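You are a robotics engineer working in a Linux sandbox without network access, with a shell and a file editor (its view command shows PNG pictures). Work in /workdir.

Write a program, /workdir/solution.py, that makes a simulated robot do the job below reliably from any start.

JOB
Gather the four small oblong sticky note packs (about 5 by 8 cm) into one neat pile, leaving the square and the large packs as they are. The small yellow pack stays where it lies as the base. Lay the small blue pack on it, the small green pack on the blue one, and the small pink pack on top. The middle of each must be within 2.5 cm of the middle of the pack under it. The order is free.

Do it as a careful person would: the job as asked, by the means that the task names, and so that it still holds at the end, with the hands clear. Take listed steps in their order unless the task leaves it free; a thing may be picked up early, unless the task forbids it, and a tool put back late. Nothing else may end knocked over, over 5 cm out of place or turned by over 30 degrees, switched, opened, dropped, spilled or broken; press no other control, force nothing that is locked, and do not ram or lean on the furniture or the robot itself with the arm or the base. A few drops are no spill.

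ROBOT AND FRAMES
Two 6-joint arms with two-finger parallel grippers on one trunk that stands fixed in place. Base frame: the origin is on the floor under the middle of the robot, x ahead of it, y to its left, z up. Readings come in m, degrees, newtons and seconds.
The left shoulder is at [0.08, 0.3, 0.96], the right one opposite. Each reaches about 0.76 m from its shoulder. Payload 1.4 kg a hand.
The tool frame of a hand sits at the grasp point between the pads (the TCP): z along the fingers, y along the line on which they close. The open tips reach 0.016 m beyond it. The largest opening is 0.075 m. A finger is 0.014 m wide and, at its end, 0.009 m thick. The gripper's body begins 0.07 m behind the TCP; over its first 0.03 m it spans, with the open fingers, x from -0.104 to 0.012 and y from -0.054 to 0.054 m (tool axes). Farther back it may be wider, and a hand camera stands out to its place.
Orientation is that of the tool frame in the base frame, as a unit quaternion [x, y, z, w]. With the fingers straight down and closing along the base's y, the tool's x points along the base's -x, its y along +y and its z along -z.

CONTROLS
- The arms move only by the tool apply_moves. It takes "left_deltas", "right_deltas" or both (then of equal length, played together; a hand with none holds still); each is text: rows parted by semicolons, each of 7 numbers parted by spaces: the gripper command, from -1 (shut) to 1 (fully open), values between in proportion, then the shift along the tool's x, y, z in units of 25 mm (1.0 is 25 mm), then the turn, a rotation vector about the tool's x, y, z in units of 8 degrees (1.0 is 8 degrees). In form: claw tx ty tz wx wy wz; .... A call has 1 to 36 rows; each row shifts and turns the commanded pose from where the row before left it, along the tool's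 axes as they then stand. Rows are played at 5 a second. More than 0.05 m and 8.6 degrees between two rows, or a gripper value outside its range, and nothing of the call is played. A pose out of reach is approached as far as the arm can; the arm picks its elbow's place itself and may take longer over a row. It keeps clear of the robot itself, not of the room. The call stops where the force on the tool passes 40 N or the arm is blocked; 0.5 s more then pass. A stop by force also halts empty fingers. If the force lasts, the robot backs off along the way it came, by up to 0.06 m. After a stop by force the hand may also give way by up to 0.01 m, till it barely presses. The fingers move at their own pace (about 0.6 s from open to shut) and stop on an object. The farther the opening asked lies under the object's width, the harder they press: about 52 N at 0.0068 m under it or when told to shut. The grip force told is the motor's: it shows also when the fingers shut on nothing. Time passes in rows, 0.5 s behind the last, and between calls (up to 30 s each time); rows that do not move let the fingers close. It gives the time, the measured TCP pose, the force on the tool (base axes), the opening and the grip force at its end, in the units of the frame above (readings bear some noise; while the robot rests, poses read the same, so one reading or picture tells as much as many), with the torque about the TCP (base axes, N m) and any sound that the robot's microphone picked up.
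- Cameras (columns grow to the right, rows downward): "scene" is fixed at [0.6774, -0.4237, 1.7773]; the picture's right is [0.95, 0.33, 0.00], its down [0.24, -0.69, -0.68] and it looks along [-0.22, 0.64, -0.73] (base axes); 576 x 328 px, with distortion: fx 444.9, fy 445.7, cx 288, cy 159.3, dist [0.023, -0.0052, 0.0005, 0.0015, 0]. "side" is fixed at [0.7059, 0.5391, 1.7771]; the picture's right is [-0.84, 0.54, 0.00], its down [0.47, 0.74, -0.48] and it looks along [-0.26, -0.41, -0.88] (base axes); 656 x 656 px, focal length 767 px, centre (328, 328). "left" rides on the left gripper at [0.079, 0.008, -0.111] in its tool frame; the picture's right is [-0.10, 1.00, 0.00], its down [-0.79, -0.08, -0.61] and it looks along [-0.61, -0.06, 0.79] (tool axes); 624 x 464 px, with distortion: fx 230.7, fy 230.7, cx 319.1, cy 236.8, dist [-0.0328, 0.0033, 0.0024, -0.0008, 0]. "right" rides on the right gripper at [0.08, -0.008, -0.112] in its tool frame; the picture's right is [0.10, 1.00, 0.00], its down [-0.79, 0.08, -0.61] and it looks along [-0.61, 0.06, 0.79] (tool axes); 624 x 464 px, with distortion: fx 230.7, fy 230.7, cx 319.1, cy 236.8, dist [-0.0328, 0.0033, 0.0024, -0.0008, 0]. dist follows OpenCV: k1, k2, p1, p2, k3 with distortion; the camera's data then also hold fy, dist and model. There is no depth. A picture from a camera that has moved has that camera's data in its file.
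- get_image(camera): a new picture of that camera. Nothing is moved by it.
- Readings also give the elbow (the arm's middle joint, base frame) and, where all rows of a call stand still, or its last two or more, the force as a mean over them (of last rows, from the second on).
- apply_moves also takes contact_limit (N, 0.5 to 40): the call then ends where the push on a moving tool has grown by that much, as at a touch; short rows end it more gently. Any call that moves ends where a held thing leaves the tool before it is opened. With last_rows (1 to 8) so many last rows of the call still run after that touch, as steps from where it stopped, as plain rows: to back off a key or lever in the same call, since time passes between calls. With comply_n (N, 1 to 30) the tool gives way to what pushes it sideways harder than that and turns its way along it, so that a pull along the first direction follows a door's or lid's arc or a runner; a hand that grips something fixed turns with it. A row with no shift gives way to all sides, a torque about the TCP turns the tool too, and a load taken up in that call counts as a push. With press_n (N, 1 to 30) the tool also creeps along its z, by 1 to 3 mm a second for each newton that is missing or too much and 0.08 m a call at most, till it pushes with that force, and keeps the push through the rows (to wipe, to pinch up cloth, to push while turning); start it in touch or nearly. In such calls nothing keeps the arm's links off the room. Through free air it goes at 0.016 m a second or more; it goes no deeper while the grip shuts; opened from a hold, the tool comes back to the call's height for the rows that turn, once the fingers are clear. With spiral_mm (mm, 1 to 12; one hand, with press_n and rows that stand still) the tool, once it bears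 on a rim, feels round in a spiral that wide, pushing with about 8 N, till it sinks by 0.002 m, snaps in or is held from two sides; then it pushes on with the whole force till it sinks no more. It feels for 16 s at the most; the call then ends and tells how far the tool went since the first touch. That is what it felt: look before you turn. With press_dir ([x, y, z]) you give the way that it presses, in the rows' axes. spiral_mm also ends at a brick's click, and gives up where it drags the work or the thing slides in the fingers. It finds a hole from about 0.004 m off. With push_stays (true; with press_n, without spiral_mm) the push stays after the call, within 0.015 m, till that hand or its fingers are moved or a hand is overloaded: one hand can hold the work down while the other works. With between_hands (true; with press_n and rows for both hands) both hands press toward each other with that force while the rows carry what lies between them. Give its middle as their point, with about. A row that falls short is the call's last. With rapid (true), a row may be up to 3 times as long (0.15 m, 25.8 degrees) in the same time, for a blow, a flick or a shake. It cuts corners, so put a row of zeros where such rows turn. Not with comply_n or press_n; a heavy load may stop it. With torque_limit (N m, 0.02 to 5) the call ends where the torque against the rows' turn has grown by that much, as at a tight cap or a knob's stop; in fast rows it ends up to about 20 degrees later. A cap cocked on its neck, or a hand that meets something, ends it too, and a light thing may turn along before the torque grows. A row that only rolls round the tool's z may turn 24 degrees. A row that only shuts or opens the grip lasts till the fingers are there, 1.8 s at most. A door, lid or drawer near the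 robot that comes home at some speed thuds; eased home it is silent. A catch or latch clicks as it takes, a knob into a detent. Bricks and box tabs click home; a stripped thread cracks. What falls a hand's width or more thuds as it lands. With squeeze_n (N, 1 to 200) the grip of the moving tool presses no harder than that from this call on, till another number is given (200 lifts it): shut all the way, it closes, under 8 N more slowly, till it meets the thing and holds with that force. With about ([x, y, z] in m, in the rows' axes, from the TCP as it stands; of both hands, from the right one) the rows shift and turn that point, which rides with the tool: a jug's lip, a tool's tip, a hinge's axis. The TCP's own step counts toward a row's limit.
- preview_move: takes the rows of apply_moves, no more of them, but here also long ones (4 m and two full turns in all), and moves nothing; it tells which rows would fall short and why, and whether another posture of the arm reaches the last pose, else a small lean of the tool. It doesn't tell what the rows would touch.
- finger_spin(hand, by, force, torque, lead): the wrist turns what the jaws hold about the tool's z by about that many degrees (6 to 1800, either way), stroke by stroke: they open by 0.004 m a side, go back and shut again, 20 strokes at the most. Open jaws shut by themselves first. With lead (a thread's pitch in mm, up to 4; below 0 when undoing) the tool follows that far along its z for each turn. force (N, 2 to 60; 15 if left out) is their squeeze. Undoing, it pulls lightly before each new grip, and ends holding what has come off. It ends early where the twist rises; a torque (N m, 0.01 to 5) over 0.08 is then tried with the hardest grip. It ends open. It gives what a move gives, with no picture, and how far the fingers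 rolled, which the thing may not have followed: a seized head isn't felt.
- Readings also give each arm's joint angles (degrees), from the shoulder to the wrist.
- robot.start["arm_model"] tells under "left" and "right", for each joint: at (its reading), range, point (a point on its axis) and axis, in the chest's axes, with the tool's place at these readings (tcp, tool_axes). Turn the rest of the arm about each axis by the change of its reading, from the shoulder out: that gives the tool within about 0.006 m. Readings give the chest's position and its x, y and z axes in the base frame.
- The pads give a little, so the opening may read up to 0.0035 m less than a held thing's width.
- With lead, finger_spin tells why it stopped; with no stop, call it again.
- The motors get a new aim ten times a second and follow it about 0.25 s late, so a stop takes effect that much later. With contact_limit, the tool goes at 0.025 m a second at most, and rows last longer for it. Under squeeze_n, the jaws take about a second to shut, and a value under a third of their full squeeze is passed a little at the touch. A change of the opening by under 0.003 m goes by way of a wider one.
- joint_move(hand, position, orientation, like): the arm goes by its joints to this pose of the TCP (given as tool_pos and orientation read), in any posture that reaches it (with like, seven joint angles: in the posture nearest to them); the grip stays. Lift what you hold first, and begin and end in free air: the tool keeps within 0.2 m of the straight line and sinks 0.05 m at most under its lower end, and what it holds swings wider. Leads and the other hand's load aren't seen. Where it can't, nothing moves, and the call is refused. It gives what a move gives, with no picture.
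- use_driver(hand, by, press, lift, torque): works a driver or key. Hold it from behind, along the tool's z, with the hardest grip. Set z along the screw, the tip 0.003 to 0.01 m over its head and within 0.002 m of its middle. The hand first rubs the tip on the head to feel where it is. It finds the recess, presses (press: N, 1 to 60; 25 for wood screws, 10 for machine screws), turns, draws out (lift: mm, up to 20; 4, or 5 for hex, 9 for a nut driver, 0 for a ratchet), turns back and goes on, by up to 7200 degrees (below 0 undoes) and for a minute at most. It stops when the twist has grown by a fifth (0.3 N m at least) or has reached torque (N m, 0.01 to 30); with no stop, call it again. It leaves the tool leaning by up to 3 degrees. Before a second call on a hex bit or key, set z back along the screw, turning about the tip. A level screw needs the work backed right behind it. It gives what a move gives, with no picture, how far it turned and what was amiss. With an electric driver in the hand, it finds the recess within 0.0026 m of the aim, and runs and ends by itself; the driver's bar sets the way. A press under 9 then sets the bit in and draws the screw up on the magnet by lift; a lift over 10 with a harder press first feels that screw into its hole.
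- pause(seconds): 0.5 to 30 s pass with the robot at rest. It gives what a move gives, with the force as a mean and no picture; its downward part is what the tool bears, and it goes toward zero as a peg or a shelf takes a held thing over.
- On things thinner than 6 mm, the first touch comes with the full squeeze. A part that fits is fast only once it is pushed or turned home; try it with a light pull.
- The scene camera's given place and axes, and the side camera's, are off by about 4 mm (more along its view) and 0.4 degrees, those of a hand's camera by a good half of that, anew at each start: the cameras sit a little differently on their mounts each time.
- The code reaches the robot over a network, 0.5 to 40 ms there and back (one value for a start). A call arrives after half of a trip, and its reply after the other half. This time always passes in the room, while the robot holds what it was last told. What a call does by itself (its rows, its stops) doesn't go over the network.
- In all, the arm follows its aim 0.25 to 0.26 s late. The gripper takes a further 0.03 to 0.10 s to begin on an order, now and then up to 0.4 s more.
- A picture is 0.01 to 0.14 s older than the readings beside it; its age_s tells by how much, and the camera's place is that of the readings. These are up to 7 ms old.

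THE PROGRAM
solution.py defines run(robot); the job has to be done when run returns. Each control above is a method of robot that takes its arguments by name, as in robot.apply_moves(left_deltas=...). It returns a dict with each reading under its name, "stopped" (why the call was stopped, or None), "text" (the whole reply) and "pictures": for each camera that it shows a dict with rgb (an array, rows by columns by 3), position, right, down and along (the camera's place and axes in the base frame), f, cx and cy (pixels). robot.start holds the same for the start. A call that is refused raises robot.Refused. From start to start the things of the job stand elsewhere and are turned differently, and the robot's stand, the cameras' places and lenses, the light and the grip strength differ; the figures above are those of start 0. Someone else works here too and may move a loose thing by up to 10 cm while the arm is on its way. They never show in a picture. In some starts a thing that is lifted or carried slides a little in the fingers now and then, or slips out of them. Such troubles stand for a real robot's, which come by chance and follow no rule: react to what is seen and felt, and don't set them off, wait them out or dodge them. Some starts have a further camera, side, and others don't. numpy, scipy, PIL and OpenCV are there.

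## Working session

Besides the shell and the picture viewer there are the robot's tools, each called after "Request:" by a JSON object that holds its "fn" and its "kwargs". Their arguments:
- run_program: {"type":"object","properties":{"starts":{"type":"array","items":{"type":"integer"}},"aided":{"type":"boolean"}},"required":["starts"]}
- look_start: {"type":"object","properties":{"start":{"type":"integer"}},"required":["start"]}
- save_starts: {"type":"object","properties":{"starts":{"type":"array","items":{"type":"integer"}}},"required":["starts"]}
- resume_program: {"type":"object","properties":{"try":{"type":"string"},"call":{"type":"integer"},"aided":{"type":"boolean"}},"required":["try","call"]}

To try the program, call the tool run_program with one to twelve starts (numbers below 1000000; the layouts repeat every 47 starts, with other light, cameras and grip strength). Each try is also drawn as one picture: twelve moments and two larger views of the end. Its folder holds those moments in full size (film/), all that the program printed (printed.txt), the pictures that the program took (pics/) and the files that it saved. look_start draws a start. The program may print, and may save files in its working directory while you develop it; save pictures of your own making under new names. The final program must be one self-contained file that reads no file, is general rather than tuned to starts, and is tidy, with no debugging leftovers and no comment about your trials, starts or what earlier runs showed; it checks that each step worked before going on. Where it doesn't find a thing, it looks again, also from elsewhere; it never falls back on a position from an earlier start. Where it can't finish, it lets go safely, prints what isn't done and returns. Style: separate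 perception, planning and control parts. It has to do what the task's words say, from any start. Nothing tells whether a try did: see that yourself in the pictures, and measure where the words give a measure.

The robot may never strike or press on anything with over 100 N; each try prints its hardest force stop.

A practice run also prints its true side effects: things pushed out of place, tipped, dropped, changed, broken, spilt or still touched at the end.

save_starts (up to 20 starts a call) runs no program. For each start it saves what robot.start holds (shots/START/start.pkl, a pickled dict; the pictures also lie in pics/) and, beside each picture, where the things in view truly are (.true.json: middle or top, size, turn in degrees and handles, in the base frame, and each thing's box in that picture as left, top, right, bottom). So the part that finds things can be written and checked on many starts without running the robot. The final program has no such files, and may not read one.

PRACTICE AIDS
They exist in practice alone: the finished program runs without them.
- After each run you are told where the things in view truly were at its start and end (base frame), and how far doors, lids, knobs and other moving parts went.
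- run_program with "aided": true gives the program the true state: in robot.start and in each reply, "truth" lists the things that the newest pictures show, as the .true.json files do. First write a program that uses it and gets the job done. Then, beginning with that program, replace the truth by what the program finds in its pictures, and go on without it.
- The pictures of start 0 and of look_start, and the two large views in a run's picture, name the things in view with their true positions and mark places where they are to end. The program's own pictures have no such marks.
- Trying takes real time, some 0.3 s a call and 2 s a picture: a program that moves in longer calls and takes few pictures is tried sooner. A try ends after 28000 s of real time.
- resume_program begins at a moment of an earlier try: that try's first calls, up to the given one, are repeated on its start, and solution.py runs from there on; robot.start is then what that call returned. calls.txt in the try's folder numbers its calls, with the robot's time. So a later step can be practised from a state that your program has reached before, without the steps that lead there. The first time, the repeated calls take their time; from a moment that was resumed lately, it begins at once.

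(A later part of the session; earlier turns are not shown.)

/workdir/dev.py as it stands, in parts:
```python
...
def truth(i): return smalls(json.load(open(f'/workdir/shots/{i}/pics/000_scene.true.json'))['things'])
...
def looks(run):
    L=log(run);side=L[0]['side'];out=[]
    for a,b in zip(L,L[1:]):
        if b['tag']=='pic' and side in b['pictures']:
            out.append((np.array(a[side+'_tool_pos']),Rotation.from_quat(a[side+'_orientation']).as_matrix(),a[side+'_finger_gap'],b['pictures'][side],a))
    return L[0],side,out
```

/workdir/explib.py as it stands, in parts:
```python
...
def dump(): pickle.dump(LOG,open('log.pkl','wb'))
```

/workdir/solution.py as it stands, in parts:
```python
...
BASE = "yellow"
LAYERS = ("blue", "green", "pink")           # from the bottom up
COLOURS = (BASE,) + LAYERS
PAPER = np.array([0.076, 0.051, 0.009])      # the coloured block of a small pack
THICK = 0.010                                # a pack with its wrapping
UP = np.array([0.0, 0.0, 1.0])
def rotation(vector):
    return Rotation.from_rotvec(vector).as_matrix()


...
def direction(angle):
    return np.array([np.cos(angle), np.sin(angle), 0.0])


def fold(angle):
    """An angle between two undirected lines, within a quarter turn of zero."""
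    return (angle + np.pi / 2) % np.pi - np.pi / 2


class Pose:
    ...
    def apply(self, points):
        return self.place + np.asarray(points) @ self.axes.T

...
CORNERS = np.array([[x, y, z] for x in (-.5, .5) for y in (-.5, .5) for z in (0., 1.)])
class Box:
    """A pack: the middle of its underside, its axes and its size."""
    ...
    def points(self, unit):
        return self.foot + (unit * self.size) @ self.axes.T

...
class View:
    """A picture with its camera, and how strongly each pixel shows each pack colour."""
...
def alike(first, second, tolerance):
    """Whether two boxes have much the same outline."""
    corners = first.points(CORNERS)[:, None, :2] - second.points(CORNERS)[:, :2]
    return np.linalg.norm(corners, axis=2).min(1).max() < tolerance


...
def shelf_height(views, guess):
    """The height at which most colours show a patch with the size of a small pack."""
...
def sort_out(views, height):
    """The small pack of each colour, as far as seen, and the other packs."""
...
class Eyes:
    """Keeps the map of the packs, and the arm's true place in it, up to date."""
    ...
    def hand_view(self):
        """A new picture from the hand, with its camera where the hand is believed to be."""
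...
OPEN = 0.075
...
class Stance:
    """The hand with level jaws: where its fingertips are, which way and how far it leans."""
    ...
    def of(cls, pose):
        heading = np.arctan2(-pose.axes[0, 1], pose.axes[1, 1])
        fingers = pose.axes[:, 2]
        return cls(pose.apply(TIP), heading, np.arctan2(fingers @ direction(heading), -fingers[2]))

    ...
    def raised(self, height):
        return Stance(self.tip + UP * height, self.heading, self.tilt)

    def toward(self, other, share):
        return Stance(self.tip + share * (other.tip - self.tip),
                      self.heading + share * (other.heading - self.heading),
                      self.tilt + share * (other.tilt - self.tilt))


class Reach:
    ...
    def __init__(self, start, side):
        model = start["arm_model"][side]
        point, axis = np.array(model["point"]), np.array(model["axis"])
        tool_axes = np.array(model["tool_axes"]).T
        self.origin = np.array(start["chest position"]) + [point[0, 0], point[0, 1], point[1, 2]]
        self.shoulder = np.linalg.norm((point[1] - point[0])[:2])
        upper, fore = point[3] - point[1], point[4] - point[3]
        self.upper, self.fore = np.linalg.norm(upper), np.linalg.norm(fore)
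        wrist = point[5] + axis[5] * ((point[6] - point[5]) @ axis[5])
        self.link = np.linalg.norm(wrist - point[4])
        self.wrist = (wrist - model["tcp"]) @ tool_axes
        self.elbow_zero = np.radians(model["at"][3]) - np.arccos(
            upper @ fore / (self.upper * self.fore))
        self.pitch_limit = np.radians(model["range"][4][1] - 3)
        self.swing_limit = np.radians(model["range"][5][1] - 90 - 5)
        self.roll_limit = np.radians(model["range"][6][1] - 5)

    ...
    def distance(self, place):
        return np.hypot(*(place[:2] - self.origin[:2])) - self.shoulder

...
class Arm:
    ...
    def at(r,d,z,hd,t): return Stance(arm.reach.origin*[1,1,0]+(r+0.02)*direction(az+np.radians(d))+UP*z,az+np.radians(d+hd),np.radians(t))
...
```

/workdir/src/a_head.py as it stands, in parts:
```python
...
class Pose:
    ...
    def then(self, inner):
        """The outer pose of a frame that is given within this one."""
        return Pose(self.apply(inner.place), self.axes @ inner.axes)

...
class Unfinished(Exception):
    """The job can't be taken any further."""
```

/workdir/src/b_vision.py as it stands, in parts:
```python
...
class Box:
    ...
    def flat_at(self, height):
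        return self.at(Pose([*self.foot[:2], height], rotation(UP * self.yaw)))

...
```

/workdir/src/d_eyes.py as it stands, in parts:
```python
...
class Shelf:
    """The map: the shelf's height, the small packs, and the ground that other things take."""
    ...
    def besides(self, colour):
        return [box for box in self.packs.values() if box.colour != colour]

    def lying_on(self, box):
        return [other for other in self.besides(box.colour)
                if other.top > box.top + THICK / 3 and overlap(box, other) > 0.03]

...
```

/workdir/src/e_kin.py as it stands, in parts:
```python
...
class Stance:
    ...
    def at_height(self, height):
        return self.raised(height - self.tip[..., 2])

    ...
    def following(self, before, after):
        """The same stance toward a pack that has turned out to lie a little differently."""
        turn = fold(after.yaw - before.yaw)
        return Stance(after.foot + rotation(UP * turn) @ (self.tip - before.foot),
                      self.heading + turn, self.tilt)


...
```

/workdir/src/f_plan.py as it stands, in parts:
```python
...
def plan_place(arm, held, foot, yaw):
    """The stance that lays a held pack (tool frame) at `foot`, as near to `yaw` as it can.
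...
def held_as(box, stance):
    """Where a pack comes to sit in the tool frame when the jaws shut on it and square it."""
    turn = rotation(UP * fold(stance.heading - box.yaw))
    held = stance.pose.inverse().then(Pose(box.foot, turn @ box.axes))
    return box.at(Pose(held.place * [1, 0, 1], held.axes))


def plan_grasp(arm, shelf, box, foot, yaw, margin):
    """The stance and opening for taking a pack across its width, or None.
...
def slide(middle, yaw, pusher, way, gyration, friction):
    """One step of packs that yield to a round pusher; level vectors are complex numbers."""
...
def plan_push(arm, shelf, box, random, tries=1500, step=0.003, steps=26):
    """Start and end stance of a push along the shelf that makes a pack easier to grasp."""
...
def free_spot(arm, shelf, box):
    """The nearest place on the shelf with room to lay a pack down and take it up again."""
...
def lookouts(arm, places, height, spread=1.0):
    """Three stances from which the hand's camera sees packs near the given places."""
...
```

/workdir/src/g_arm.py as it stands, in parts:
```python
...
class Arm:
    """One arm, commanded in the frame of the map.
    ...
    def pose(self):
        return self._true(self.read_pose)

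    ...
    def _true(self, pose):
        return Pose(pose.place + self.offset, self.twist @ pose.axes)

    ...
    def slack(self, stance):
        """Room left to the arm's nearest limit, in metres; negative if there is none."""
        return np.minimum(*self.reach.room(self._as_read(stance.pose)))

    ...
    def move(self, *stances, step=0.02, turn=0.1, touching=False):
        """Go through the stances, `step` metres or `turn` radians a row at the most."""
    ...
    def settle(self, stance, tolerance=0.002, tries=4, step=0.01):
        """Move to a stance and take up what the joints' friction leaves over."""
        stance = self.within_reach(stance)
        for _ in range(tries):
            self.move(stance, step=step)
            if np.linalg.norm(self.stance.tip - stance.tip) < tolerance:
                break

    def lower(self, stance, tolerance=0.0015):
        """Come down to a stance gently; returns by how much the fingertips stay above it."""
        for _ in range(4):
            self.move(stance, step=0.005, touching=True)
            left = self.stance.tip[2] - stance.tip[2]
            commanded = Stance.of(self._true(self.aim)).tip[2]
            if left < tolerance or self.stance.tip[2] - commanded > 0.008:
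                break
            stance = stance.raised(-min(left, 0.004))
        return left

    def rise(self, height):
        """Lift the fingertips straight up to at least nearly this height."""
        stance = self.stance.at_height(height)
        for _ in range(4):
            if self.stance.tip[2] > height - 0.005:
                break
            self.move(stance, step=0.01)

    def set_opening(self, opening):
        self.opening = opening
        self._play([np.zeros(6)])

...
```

```bash
cd /workdir; python - <<'E'
s=open('src/g_arm.py').read()
a=s.index("    def lower(");b=s.index("    def rise(")
s=s[:a]+'''    def lower(self, stance, step=0.005):
        """Come down to a stance gently; returns by how much the fingertips stay above it."""
        command = stance
        for _ in range(4):
            self.move(command, step=step, touching=True)
            left = self.stance.tip[2] - stance.tip[2]
            if left < 0.0015 or self.stance.tip[2] - command.tip[2] > 0.008:
                break
            command = command.raised(-min(left, 0.004))
        return left

    def sweep(self, start, end):
        """Go level from one stance to another, with the fingertips kept down."""
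        depth = Stance.of(self._true(self.aim)).tip[2] - start.tip[2]
        count = int(np.linalg.norm(end.tip - start.tip) / 0.025) + 1
        for share in np.arange(1, count + 1) / count:
            self.move(start.toward(end, share).raised(depth), step=0.005, touching=True)
            if self.reading["stopped"]:
                break
            depth = max(depth - max(self.stance.tip[2] - start.tip[2] - 0.002, 0), -0.010)

'''+s[b:]
open('src/g_arm.py','w').write(s)
E
cat > src/h_job.py <<'E'

# ---------------------------------------------------------------------------
# Control: the job
# ---------------------------------------------------------------------------

NEAT = 0.015         # a pack farther than this from the middle of the one under it is laid anew
ENOUGH = 0.022       # what will do once that has been tried
ROUNDS = 40


class Job:
    """Looks, does the next thing that the pile needs, and looks again."""

    def __init__(self, robot):
        self.robot = robot
        self.arm = self.eyes = None
        self.random = np.random.default_rng(0)
        self.misses = dict.fromkeys(COLOURS, 0)
        self.layings = dict.fromkeys(COLOURS, 0)

    @property
    def shelf(self):
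        return self.eyes.shelf

    def work(self):
        self.survey()
        for _ in range(ROUNDS):
            if self.eyes.lost:
                self.seek()
            elif self.undone():
                self.add(self.undone()[0])
            else:
                self.inspect(self.shelf.packs[BASE])
                if not self.undone() and LAYERS[-1] in self.eyes.seen:
                    return
        raise Unfinished("too many tries")

    def undone(self):
        """The layers, from the bottom up, that aren't known to lie as they should."""
        packs = self.shelf.packs if self.eyes and self.shelf else {}
        for index, (lower, upper) in enumerate(zip(COLOURS, LAYERS)):
            if lower not in packs or upper not in packs:
                return LAYERS[index:]
            apart = packs[upper].foot - packs[lower].foot
            if (np.hypot(*apart[:2]) > (NEAT if self.layings[upper] < 3 else ENOUGH)
                    or abs(apart[2] - THICK) > THICK / 2 or packs[upper].lean > 0.1):
                return LAYERS[index:]
        return ()

    def add(self, colour):
        """One step toward laying a pack on the pile; what lies in the way goes first."""
        under = COLOURS[COLOURS.index(colour) - 1]
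        packs = self.shelf.packs
        in_the_way = [box for box in self.shelf.lying_on(packs[colour])
                      + self.shelf.lying_on(packs[under]) if box.colour in COLOURS[
                          COLOURS.index(colour) + 1:]]
        if in_the_way:
            box = max(in_the_way, key=lambda box: box.top)
            goal = self.beside(box)
        else:
            box, goal = packs[colour], self.on_top_of(under)
        margin = 0.0045 + 0.001 * (self.misses[box.colour] % 4)
        grasp = plan_grasp(self.arm, self.shelf, box, *goal(), margin)
        if grasp is None:
            self.push(box)
        elif self.pick(box, *grasp):
            self.place(goal)

    def on_top_of(self, colour):
        """A goal: it tells, from the map as it then is, the place and yaw for a pack."""
        def goal():
            packs = self.shelf.packs
            if colour not in packs:
                return None
            under = packs[colour]
            inward = packs.get(BASE, under).foot - under.foot
            return under.foot + np.clip(inward / 2, -0.005, 0.005) * [1, 1, 0] + THICK * UP, under.yaw
        return goal

    def beside(self, box):
        spot = free_spot(self.arm, self.shelf, box)
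        return lambda: (spot, self.arm.reach.bearing(spot))

    # Looking around

    def survey(self):
        """Choose the arm by the fixed cameras, and map the shelf with its hand's camera."""
        pictures = self.robot.start["pictures"]
        views = [View(pictures[name]) for name in ("scene", "side") if name in pictures]
        height = shelf_height(views, self.robot.start["chest position"][2])
        if height is None:
            raise Unfinished("no sticky note packs are in sight")
        packs, large = sort_out(views, height)
        places = np.array([box.foot for box in packs.values()])
        self.arm = min((Arm(self.robot, side) for side in ("left", "right")),
                       key=lambda arm: arm.reach.distance(places).max())
        self.eyes = Eyes(self.robot, self.arm)
        self.arm.rise(min(height + 0.04, self.arm.reach.origin[2] + 0.025))
        for spread in (1, 2, 0.5):
            shots = []
            for stance in lookouts(self.arm, places, height + 0.11, spread):
                self.arm.move(stance, step=0.03)
                shots.append((self.eyes.hand_view(), self.arm.pose, self.arm.gap))
            self.eyes.chart(shots, height, list(packs.values()) + large)
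            if self.shelf and len(self.shelf.packs) == len(COLOURS):
                return
        raise Unfinished("not all four small packs were found")

    def seek(self):
        """Look for lost packs from above, from one place after another."""
        places = np.array([box.foot for box in self.shelf.besides(None)
                           + list(self.eyes.lost.values())])
        self.arm.rise(self.safe_height())
        self.arm.opening = OPEN
        for spread in (1, 2):
            for stance in lookouts(self.arm, places, self.shelf.height + 0.12, spread):
                self.arm.move(stance, step=0.03)
                self.eyes.look()
                if not self.eyes.lost:
                    return
        raise Unfinished("can't find the small pack of colour " + ", ".join(self.eyes.lost))

    def inspect(self, box, moved=None):
        """Stand back from a pack and look at it."""
        self.arm.rise(self.safe_height())
        bearing = self.arm.reach.bearing(box.foot)
        stance = Stance(box.foot - 0.045 * direction(bearing), bearing, np.radians(35))
        self.arm.move(stance.at_height(self.safe_height() + 0.02))
        self.eyes.look(moved)

    # Moving about

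    def safe_height(self):
        """A height of the fingertips at which they, and what they hold, pass over everything."""
        top = max([self.shelf.height + 2 * THICK] + [box.top for box in self.shelf.besides(None)])
        if self.eyes.held is not None:
            corners = self.arm.pose.apply(self.eyes.held.points(CORNERS))
            top += max(self.arm.stance.tip[2] - corners[:, 2].min(), 0)
        return top + 0.024

    def travel(self, stance):
        self.arm.rise(self.safe_height())
        if not self.dropped():
            self.arm.move(stance.at_height(self.safe_height()))

    def approach(self, box, stance, opening):
        """Come to just above a stance at a pack. Returns it as corrected, or None if it's off."""
        self.arm.rise(self.safe_height())
        self.arm.opening = opening
        self.travel(stance)
        for _ in range(2):
            before = copy.copy(box)
            self.eyes.look()
            box = self.shelf.packs.get(box.colour)
            if self.eyes.lost or box.colour not in self.eyes.seen or not alike(before, box, 0.012):
                return None
            stance = stance.following(before, box)
            hover = stance.at_height(max(stance.tip[2] + HOVER, box.top + 0.007))
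            if np.linalg.norm(self.arm.stance.tip - hover.tip) > 0.002:
                self.arm.settle(hover)
        return stance

    # Handling packs

    def push(self, box):
        """Nudge a pack along the shelf, with shut fingers, to where it can be grasped."""
        plan = plan_push(self.arm, self.shelf, box, self.random)
        if plan is None:
            raise Unfinished(f"the small {box.colour} pack can't be grasped or pushed")
        start, end, after = plan
        planned = copy.copy(box)
        start = self.approach(box, start, 0.0)
        if start is None:
            return
        if self.arm.lower(start) < 0.005:
            self.arm.sweep(start, end.following(planned, self.shelf.packs[box.colour]))
            self.shelf.packs[box.colour] = after
        self.arm.rise(self.safe_height())
        self.eyes.look(box.colour)

    def pick(self, box, stance, opening):
        """Take a pack between the fingers; returns whether they hold it."""
        stance = self.approach(box, stance, opening)
        if stance is None:
            return False
        if self.arm.lower(stance) < 0.004:
            self.arm.set_opening(0.0)
            if abs(self.arm.gap - WRAPPED[1]) < 0.007:
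                self.eyes.held = held_as(self.shelf.packs.pop(box.colour), self.arm.stance)
                return True
            self.arm.set_opening(opening)
        self.misses[box.colour] += 1
        self.inspect(box, box.colour)
        return False

    def dropped(self):
        """Whether the held pack has just left the fingers; it then counts as lost."""
        held = self.eyes.held
        if held is None or self.arm.gap > 0.8 * WRAPPED[1]:
            return False
        self.eyes.lost[held.colour] = held.at(self.arm.pose.then(held.pose))
        self.eyes.held = None
        return True

    def place(self, goal):
        """Carry the held pack to a goal and lay it down; if the goal is gone, on a free spot."""
        arm, eyes, colour = self.arm, self.eyes, self.eyes.held.colour
        for attempt in range(10):
            stance, cost = plan_place(arm, eyes.held, *goal()) if goal() else (None, np.inf)
            if np.isinf(cost):
                goal = self.beside(eyes.held.at(arm.pose.then(eyes.held.pose)))
                continue
            apart = arm.stance.tip - stance.raised(0.012).tip
            if np.hypot(*apart[:2]) < 0.003 + 0.001 * attempt and abs(apart[2]) < 0.006:
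                arm.lower(stance)
                break
            if np.hypot(*apart[:2]) < 0.035 and apart[2] > -0.005:
                arm.settle(stance.raised(0.012), tries=3)
            else:
                self.travel(stance)
            if eyes.held is None or self.dropped():
                break
            eyes.look()
        else:
            raise Unfinished(f"found no way to lay the small {colour} pack down")
        if eyes.held is None or self.dropped():
            arm.opening = OPEN
            self.inspect(eyes.lost[colour])
            return
        laid = eyes.held.at(arm.pose.then(eyes.held.pose)).flat_at(goal()[0][2])
        arm.set_opening(OPEN)
        self.shelf.packs[colour], eyes.held = laid, None
        self.layings[colour] += 1
        self.inspect(laid, colour)

    def leave(self):
        """Set down whatever is held, and take the hand away from the packs."""
        if self.eyes is None or self.shelf is None:
            return
        if self.eyes.held is not None:
            held = self.eyes.held.at(self.arm.pose.then(self.eyes.held.pose))
            spot = free_spot(self.arm, self.shelf, held)
            stance, _ = plan_place(self.arm, self.eyes.held, spot, self.arm.reach.bearing(spot))
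            self.travel(stance)
            self.arm.lower(stance)
            self.arm.set_opening(OPEN)
            self.eyes.held = None
        self.arm.rise(self.safe_height())
        places = np.array([box.foot for box in self.shelf.besides(None)])
        self.arm.move(lookouts(self.arm, places, self.shelf.height + 0.12)[0], step=0.03)


def run(robot):
    job = Job(robot)
    try:
        job.work()
    except (Unfinished, robot.Refused) as trouble:
        print(f"Not finished ({trouble}). Not on the pile: {', '.join(job.undone()) or 'none'}.")
    else:
        print("The four small packs are piled: yellow, blue, green, pink.")
    job.leave()
E
cat > tail.py <<'E'


# ---- development hooks ----
import sys,types,pickle,time,functools
_m=sys.modules['dev']=types.ModuleType('dev')
for _k,_c in list(globals().items()):
    if isinstance(_c,type) and _c.__module__==__name__: _c.__module__='dev';setattr(_m,_k,_c)
DBG=open('dbg.txt','w');G={}
np.set_printoptions(suppress=True,precision=1,linewidth=200)
def say(*a): print(*a,file=DBG,flush=True)
def _h():
    j=G.get('job');return j.shelf.height if j and j.eyes and j.eyes.shelf else 0.92
def fb(b): return '%s[%.0f %.0f %.0f y%.0f l%.0f]'%(b.colour[0],*(b.foot[:2]*1000),(b.foot[2]-_h())*1000,np.degrees(fold(b.yaw)),np.degrees(b.lean))
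def fs(s): return '(%.0f %.0f %.1f h%.0f t%.0f)'%(*(s.tip[:2]*1000),(s.tip[2]-_h())*1000,np.degrees(s.heading),np.degrees(s.tilt))
def ft(r): return ' '.join('%s[%.0f %.0f %.0f y%.0f l%.0f]'%({(.079,.054):'b',(.079,.061):'y',(.084,.054):'g',(.079,.059):'p'}.get(tuple(t['size'][:2]),'?'),t['centre'][0]*1000,t['centre'][1]*1000,t['centre'][2]*1000-925,np.degrees(fold(np.radians(t['yaw']))),t['tilt']) for t in r.get('truth',[]) if t['name'].startswith('small st'))
def fm(x): return fb(x) if isinstance(x,Box) else fs(x) if isinstance(x,Stance) else '%.4f'%x if isinstance(x,float) else '('+' '.join(map(fm,x))+')' if isinstance(x,tuple) else x if isinstance(x,str) else str(x) if x is None or isinstance(x,(bool,np.bool_)) else '.'
def wrap(owner,name,f):
    old=owner[name] if isinstance(owner,dict) else getattr(owner,name)
    new=functools.wraps(old)(lambda *a,**k:f(old,*a,**k))
    owner.__setitem__(name,new) if isinstance(owner,dict) else setattr(owner,name,new)
def plain(old,*a,**k):
    t=time.time();r=old(*a,**k);say('  ',old.__name__,'->',fm(r),'%.1fs'%(time.time()-t));return r
for n in ('plan_grasp','plan_push'): wrap(globals(),n,plain)
def jobstep(old,self,*a,**k):
    G['job']=self;say('==',old.__name__,*map(fm,a));return old(self,*a,**k)
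for n in ('survey','seek','inspect','push','pick','place','leave'): wrap(Job,n,jobstep)
def armstep(old,self,*a,**k):
    r=old(self,*a,**k);say('    ',old.__name__,*map(fm,a),'at',fs(self.stance),'gap %.1f'%(self.gap*1000),'sl %.0f'%(self.slack(self.stance)*1000),'t%.0f'%self.reading['time_s']);return r
for n in ('settle','lower','sweep','set_opening'): wrap(Arm,n,armstep)
def play(old,self,rows):
    old(self,rows)
    if self.reading['stopped']: say('    STOPPED',self.reading['stopped'],fs(self.stance),self.gap,self.reading[self.side+'_force'])
    for l in self.reading['text'].split('\n'):
        if 'sound' in l or 'thud' in l: say('    SOUND',l)
wrap(Arm,'_play',play)
class Spy:
    def __init__(self,r): self.r=r;self.start=r.start;self.Refused=r.Refused;self.pic=None
    def apply_moves(self,**k): return self.r.apply_moves(**k)
    def get_image(self,**k): self.pic=self.r.get_image(**k);return self.pic
def snap(e):
    a=copy.copy(e.arm);a.robot=None;c=copy.copy(e);c.robot=None;c.arm=a;sh=e.shelf
    if sh is not None: c.shelf=copy.copy(sh);c.shelf.taken=c.shelf.clearance=c.shelf.brink=None
    return pickle.dumps(c)
def look(old,self,*a):
    s=snap(self);t=time.time();old(self,*a);n=G['n']=G.get('n',0)+1
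    pickle.dump((s,a,self.robot.pic),open('look%02d.pkl'%n,'wb'))
    say('    look',n,*a,'at',fs(self.arm.stance),'off',self.arm.offset*1000,np.degrees(Rotation.from_matrix(self.arm.twist).as_rotvec()),' '.join(fb(b)+('' if c in self.seen else '?') for c,b in self.shelf.packs.items()),'LOST '+str(list(self.lost)) if self.lost else '','held '+fb(self.held.at(self.arm.pose.then(self.held.pose))) if self.held is not None else '','%.1fs'%(time.time()-t))
    if 'truth' in self.robot.pic: say('       true',ft(self.robot.pic))
wrap(Eyes,'look',look)
def chart(old,self,shots,*a):
    n=G['c']=G.get('c',0)+1
    light=[]
    for v,p,g in shots:
        v=copy.copy(v);v.tint=v.strength=None;v.rgb=v.rgb.astype(np.float16);light.append((v,p,g))
    pickle.dump((snap(self),light,a),open('chart%d.pkl'%n,'wb'));t=time.time();old(self,shots,*a)
    say('    chart',fm(a[0]),'mount',self.mount*1000,self.shelf and (fm(self.shelf.height),' '.join(map(fb,self.shelf.packs.values()))),'%.1fs'%(time.time()-t))
    if self.shelf: pickle.dump(self.shelf,open('shelf.pkl','wb'))
wrap(Eyes,'chart',chart)
_run=run
def run(robot):
    say('start',ft(robot.start));_run(Spy(robot))
E
cat > build.sh <<'E'
#!/bin/bash
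cd /workdir; cat src/*.py > solution.py; [ "$1" = final ] || cat tail.py >> solution.py; python -m py_compile solution.py
E
chmod +x build.sh; ./build.sh
cat > sim.py <<'E'
# offline check of the planners on the true layouts, with a mismatched push model
from dev import *
class R: pass
def world(i):
    s=start(i);r=R();r.start=s;T=truth(i)
    packs={c:Box(c,[*t['centre'][:2],0.92],rotation(UP*np.radians(t['yaw'])),PAPER) for c,t in T.items()}
    big={}
    for cam in ('scene','side','left','right'):
        try: things=json.load(open(f'/workdir/shots/{i}/pics/000_{cam}.true.json'))['things']
        except FileNotFoundError: continue
        for t in things:
            if 'sticky' in t['name'] and not t['name'].startswith('small') and abs(t['centre'][2]-0.93)<0.02: big[tuple(t['centre'])]=Box('pink',[*t['centre'][:2],0.92],rotation(UP*np.radians(t['yaw'])),[*t['size'][:2],0.01])
    places=np.array([b.foot for b in packs.values()])
    arm=min((Arm(r,sd) for sd in('left','right')),key=lambda a:a.reach.distance(places).max())
    return arm,packs,list(big.values())
if __name__=='__main__':
  for i in map(int,sys.argv[1:]) if sys.argv[1:] else range(47):
    arm,packs,big=world(i)
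    F=[View(start(i)['pictures'][c]) for c in('scene','side')]
    sh=Shelf(0.92,packs,[b for b in big if np.linalg.norm(b.foot-packs['yellow'].foot)<0.45],F);rng=np.random.default_rng(0);line='%2d n%d'%(i,len(big));t0=time.time()
    under=packs['yellow']
    for c in LAYERS:
        line+=' |'+c[0]
        for k in range(6):
            b=packs[c];g=plan_grasp(arm,sh,b,under.foot+THICK*UP,under.yaw,0.0045)
            if g: break
            p=plan_push(arm,sh,b,rng)
            if p is None: line+=' NOPUSH';break
            s0,s1,after=p;L=np.linalg.norm(s1.tip-s0.tip);way=complex(*(s1.tip-s0.tip)[:2])/L
            m,y=np.array([complex(*b.foot[:2])]),np.array([b.yaw]);gy,fr,e=rng.uniform(.034,.05),rng.uniform(.3,.8),complex(*rng.normal(size=2))*0.002
            for d in np.arange(0,L+1e-6,0.001): m,y=slide(m,y,complex(*s0.tip[:2])+e+way*d,way,gy,fr)
            packs[c]=Box(c,[m[0].real,m[0].imag,0.92],rotation(UP*y[0]),PAPER);line+=' P%.0f/%.0f'%(L*1000,np.degrees(y[0]-b.yaw))
        if not g: line+=' FAIL';break
        st,op=g;held=held_as(b,st);ps,cost=plan_place(arm,held,under.foot+THICK*UP,under.yaw)
        new=held.at(ps.pose.then(held.pose)).flat_at(under.foot[2]+THICK)
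        line+=' sk%.0f t%.0f o%.0f>t%.0f mis%.0f d%.0f'%(np.degrees(abs(fold(st.heading-b.yaw))),np.degrees(st.tilt),np.hypot(*(st.tip-b.foot)[:2])*1000,np.degrees(ps.tilt),np.degrees(abs(fold(new.yaw-under.yaw))),np.hypot(*(new.foot-under.foot)[:2])*1000)
        packs[c]=under=new
    print(line,'%.0fs'%(time.time()-t0))
E
python sim.py
```

```text
 0 n0 |b sk2 t44 o0>t44 mis52 d0 |g sk2 t44 o0>t44 mis4 d0 |p sk18 t44 o8>t44 mis0 d0 0s
 1 n1 |b P60/34 sk2 t48 o8>t48 mis41 d0 |g sk2 t48 o8>t48 mis4 d0 |p sk22 t48 o0>t48 mis10 d0 3s
 2 n2 |b sk18 t48 o0>t48 mis36 d0 |g sk2 t44 o0>t44 mis8 d0 |p sk16 t44 o0>t44 mis4 d0 0s
 3 n1 |b P39/-18 sk4 t48 o8>t48 mis61 d0 |g sk22 t48 o8>t48 mis4 d0 |p sk4 t48 o8>t48 mis4 d0 3s
 4 n0 |b sk2 t48 o8>t48 mis61 d0 |g sk22 t48 o8>t48 mis4 d0 |p sk2 t48 o8>t48 mis4 d0 0s
 5 n1 |b sk2 t44 o0>t44 mis0 d0 |g sk2 t44 o0>t44 mis0 d0 |p sk16 t44 o0>t44 mis0 d0 0s
 6 n2 |b sk20 t44 o8>t44 mis43 d0 |g sk2 t44 o0>t44 mis4 d0 |p sk2 t44 o0>t44 mis4 d0 0s
 7 n0 |b sk2 t44 o0>t44 mis16 d0 |g sk2 t44 o0>t44 mis2 d0 |p sk22 t44 o0>t44 mis2 d0 0s
 8 n2 |b sk2 t44 o0>t44 mis45 d0 |g sk6 t48 o0>t48 mis0 d0 |p sk2 t44 o0>t44 mis4 d0 0s
 9 n2 |b sk2 t44 o0>t44 mis45 d0 |g sk16 t48 o0>t48 mis0 d0 |p sk2 t44 o0>t44 mis6 d0 0s
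10 n0 |b sk2 t44 o0>t44 mis45 d0 |g sk12 t44 o8>t44 mis0 d0 |p sk2 t44 o0>t44 mis6 d0 0s
11 n0 |b sk2 t44 o0>t44 mis25 d0 |g sk2 t44 o0>t44 mis2 d0 |p sk6 t44 o0>t44 mis2 d0 0s
12 n2 |b sk16 t44 o0>t44 mis40 d0 |g sk2 t44 o0>t44 mis2 d0 |p sk6 t44 o0>t44 mis2 d0 0s
13 n0 |b sk6 t48 o0>t48 mis46 d0 |g sk2 t48 o0>t48 mis2 d0 |p sk18 t48 o8>t48 mis0 d0 0s
14 n0 |b sk2 t44 o0>t44 mis36 d0 |g sk16 t48 o0>t48 mis0 d0 |p sk14 t44 o16>t44 mis0 d0 0s
15 n2 |b sk2 t44 o0>t44 mis45 d0 |g sk2 t44 o0>t44 mis2 d0 |p sk16 t44 o16>t44 mis0 d0 0s
16 n0 |b sk2 t44 o0>t44 mis46 d0 |g sk2 t44 o0>t44 mis4 d0 |p sk2 t44 o0>t44 mis2 d0 0s
17 n0 |b sk2 t48 o0>t48 mis53 d0 |g P75/31 sk8 t48 o8>t48 mis0 d0 |p sk22 t48 o0>t48 mis6 d0 3s
18 n0 |b sk2 t44 o0>t44 mis12 d0 |g sk2 t44 o0>t44 mis2 d0 |p sk14 t44 o16>t44 mis0 d0 0s
19 n0 |b sk2 t44 o0>t44 mis25 d0 |g sk8 t44 o16>t44 mis0 d0 |p sk2 t44 o0>t44 mis4 d0 0s
20 n0 |b sk2 t44 o0>t44 mis15 d0 |g sk2 t44 o0>t44 mis2 d0 |p sk14 t44 o8>t44 mis2 d0 0s
21 n0 |b sk2 t44 o0>t44 mis25 d0 |g sk2 t44 o0>t44 mis2 d0 |p sk2 t44 o0>t44 mis2 d0 0s
22 n0 |b P36/-19 sk4 t48 o8>t48 mis61 d0 |g sk16 t48 o8>t48 mis4 d0 |p sk20 t48 o8>t48 mis4 d0 3s
23 n1 |b sk2 t44 o0>t44 mis25 d0 |g sk2 t44 o0>t44 mis2 d0 |p sk2 t44 o0>t44 mis2 d0 0s
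24 n1 |b sk14 t48 o8>t48 mis61 d0 |g sk2 t48 o8>t48 mis4 d0 |p sk2 t48 o8>t48 mis4 d0 0s
25 n0 |b sk2 t44 o0>t44 mis4 d0 |g sk2 t44 o0>t44 mis2 d0 |p sk2 t44 o0>t44 mis2 d0 0s
26 n2 |b sk2 t44 o0>t44 mis32 d0 |g sk2 t44 o0>t44 mis2 d0 |p sk16 t44 o8>t44 mis2 d0 0s
27 n1 |b sk2 t48 o8>t48 mis22 d0 |g sk2 t48 o8>t48 mis4 d0 |p sk14 t48 o8>t48 mis4 d0 0s
28 n1 |b sk2 t48 o8>t48 mis22 d0 |g sk2 t48 o8>t48 mis4 d0 |p sk8 t48 o8>t48 mis4 d0 0s
29 n2 |b sk12 t48 o0>t48 mis31 d0 |g sk2 t44 o0>t44 mis6 d0 |p sk2 t44 o0>t44 mis2 d0 0s
30 n0 |b sk2 t48 o0>t48 mis58 d0 |g sk4 t48 o8>t48 mis0 d0 |p sk22 t48 o16>t48 mis0 d0 0s
31 n0 |b sk2 t44 o0>t44 mis25 d0 |g sk2 t44 o0>t44 mis2 d0 |p sk2 t44 o0>t44 mis2 d0 0s
32 n0 |b sk2 t48 o8>t48 mis44 d0 |g sk2 t48 o0>t48 mis4 d0 |p sk4 t48 o0>t48 mis2 d0 1s
33 n0 |b sk6 t44 o0>t44 mis25 d0 |g sk18 t48 o0>t48 mis0 d0 |p sk6 t44 o0>t44 mis4 d0 0s
34 n1 |b sk2 t44 o0>t44 mis25 d0 |g sk2 t44 o0>t44 mis2 d0 |p sk16 t44 o8>t44 mis0 d0 0s
35 n0 |b sk2 t44 o0>t44 mis1 d0 |g sk2 t44 o0>t44 mis0 d0 |p sk12 t44 o0>t44 mis0 d0 0s
36 n0 |b sk2 t48 o8>t48 mis50 d0 |g P75/-30 sk10 t48 o8>t48 mis4 d0 |p sk2 t48 o8>t48 mis4 d0 3s
37 n0 |b sk2 t48 o8>t48 mis61 d0 |g sk2 t48 o8>t48 mis4 d0 |p sk22 t48 o8>t48 mis4 d0 0s
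38 n0 |b sk2 t44 o16>t44 mis71 d0 |g sk22 t48 o0>t48 mis0 d0 |p sk22 t48 o0>t48 mis8 d0 0s
39 n2 |b P36/19 sk4 t48 o0>t48 mis32 d0 |g sk2 t44 o0>t44 mis8 d0 |p sk16 t44 o8>t44 mis0 d0 3s
40 n1 |b sk2 t44 o0>t44 mis25 d0 |g sk2 t44 o0>t44 mis2 d0 |p sk2 t44 o0>t44 mis2 d0 0s
41 n0 |b sk2 t44 o0>t44 mis1 d0 |g sk2 t44 o0>t44 mis0 d0 |p sk16 t44 o16>t44 mis0 d0 0s
42 n2 |b sk2 t44 o0>t44 mis45 d0 |g sk0 t44 o0>t44 mis2 d0 |p sk2 t44 o0>t44 mis4 d0 0s
43 n0 |b sk2 t44 o0>t44 mis2 d0 |g sk4 t48 o0>t48 mis0 d0 |p sk4 t44 o8>t44 mis2 d0 0s
44 n1 |b P54/28 sk2 t48 o8>t48 mis61 d0 |g sk22 t48 o8>t48 mis4 d0 |p sk2 t48 o8>t48 mis2 d0 3s
45 n2 |b sk2 t44 o0>t44 mis45 d0 |g sk12 t48 o0>t48 mis0 d0 |p sk14 t44 o8>t44 mis2 d0 0s
46 n0 |b sk2 t48 o8>t48 mis61 d0 |g sk2 t48 o8>t48 mis4 d0 |p sk2 t48 o8>t48 mis4 d0 0s
```

Request:
{"fn": "run_program", "kwargs": {"starts": [0,1], "aided": true}}

```text
start 0: the program ran to its end; ended at 218 s after 147 calls; force stops 0; side effects: none; picture: runs/010_start0/film.png
truly, at the start (base frame, m): small sticky note pack middle [0.531, 0.244, 0.925], turned 0.0 degrees; small sticky note pack middle [0.642, 0.382, 0.925], turned -82.0 degrees; small sticky note pack middle [0.546, 0.113, 0.925], turned -79.0 degrees; small sticky note pack middle [0.544, 0.385, 0.925], turned -90.0 degrees; bottle cap middle [0.545, 0.301, 0.826], turned -91.0 degrees; bottle cap middle [0.545, 0.238, 0.826], turned -89.0 degrees; bottle cap middle [0.545, 0.365, 0.826], turned -87.0 degrees; bottle cap middle [0.545, 0.174, 0.826], turned -94.0 degrees; bottle cap middle [0.597, 0.258, 0.826], turned -90.0 degrees; rice wine bottle middle [0.545, 0.301, 0.731], turned -91.0 degrees; bottle cap middle [0.597, 0.193, 0.826], turned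 -86.0 degrees; rice wine bottle middle [0.545, 0.238, 0.731], turned -89.0 degrees; rice wine bottle middle [0.545, 0.365, 0.731], turned -87.0 degrees; bottle cap middle [0.545, 0.111, 0.826], turned -85.0 degrees; rice wine bottle middle [0.545, 0.174, 0.731], turned -94.0 degrees; rice wine bottle middle [0.597, 0.258, 0.731], turned -90.0 degrees
truly, at the end (base frame, m): small sticky note pack middle [0.591, 0.463, 0.925], turned 15.0 degrees; small sticky note pack middle [0.642, 0.382, 0.925], turned -82.0 degrees; small sticky note pack middle [0.546, 0.113, 0.925], turned -79.0 degrees; small sticky note pack middle [0.544, 0.385, 0.925], turned -90.0 degrees; bottle cap middle [0.545, 0.238, 0.826], turned -89.0 degrees; bottle cap middle [0.545, 0.301, 0.826], turned -91.0 degrees; bottle cap middle [0.545, 0.174, 0.826], turned -94.0 degrees; bottle cap middle [0.597, 0.258, 0.826], turned -90.0 degrees; bottle cap middle [0.597, 0.193, 0.826], turned -86.0 degrees; bottle cap middle [0.545, 0.111, 0.826], turned -85.0 degrees; bottle cap middle [0.597, 0.129, 0.826], turned -90.0 degrees; large sticky note pack middle [0.738, 0.272, 0.925], turned -85.0 degrees; large sticky note pack middle [0.743, 0.279, 0.935], turned -90.0 degrees; face mask pouch middle [0.593, -0.296, 1.001], turned -98.0 degrees; face mask pouch middle [0.586, -0.188, 1.003], turned -94.0 degrees; large sticky note pack middle [0.744, 0.139, 0.936], turned -94.0 degrees
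Not finished (can't find the small pack of colour blue). Not on the pile: blue, green, pink.

start 1: the program ran to its end; ended at 120 s after 81 calls; force stops 0; side effects: none; picture: runs/010_start1/film.png
truly, at the start (base frame, m): small sticky note pack middle [0.652, 0.181, 0.925], turned -96.0 degrees; small sticky note pack middle [0.687, 0.336, 0.925], turned 72.0 degrees; small sticky note pack middle [0.579, -0.01, 0.925], turned -179.0 degrees; small sticky note pack middle [0.594, 0.335, 0.925], turned -90.0 degrees; bottle cap middle [0.595, 0.315, 0.826], turned -87.0 degrees; bottle cap middle [0.595, 0.251, 0.826], turned -91.0 degrees; bottle cap middle [0.595, 0.188, 0.826], turned -89.0 degrees; face mask pouch middle [0.636, -0.238, 1.003], turned -94.0 degrees; rice wine bottle middle [0.595, 0.315, 0.731], turned -87.0 degrees; face mask pouch middle [0.643, -0.346, 1.001], turned -98.0 degrees; rice wine bottle middle [0.595, 0.251, 0.731], turned -91.0 degrees; bottle cap middle [0.595, 0.124, 0.826], turned -94.0 degrees; bottle cap middle [0.647, 0.208, 0.826], turned -90.0 degrees; rice wine bottle middle [0.595, 0.188, 0.731], turned -89.0 degrees; bottle cap middle [0.647, 0.143, 0.826], turned -86.0 degrees; extra large sticky note pack middle [0.635, 0.486, 0.925], turned -73.0 degrees
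truly, at the end (base frame, m): small sticky note pack middle [0.676, 0.331, 0.935], turned 31.0 degrees; small sticky note pack middle [0.688, 0.336, 0.925], turned 72.0 degrees; small sticky note pack middle [0.669, 0.327, 0.945], turned -157.0 degrees; small sticky note pack middle [0.594, 0.335, 0.925], turned -90.0 degrees; large sticky note pack middle [0.627, 0.51, 0.935], turned -82.0 degrees; extra large sticky note pack middle [0.635, 0.486, 0.925], turned -73.0 degrees; square sticky note pack middle [0.487, 0.659, 0.925], turned -73.0 degrees; face mask pouch middle [0.636, -0.238, 1.003], turned -94.0 degrees; face mask pouch middle [0.643, -0.346, 1.001], turned -98.0 degrees; square sticky note pack middle [0.741, 0.5, 0.925], turned -105.0 degrees; face mask pouch middle [0.687, -0.221, 0.998], turned -92.0 degrees; bottle cap middle [0.595, -0.066, 0.826], turned -86.0 degrees; large sticky note pack middle [0.626, 0.728, 0.925], turned -66.0 degrees; square sticky note pack middle [0.469, 0.782, 0.925], turned -111.0 degrees; arm sleeve pack middle [0.66, -0.476, 1.016], turned -92.0 degrees; face mask pouch middle [0.726, -0.228, 0.996], turned -93.0 degrees
Not finished (can't find the small pack of colour blue). Not on the pile: blue, green, pink.
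```

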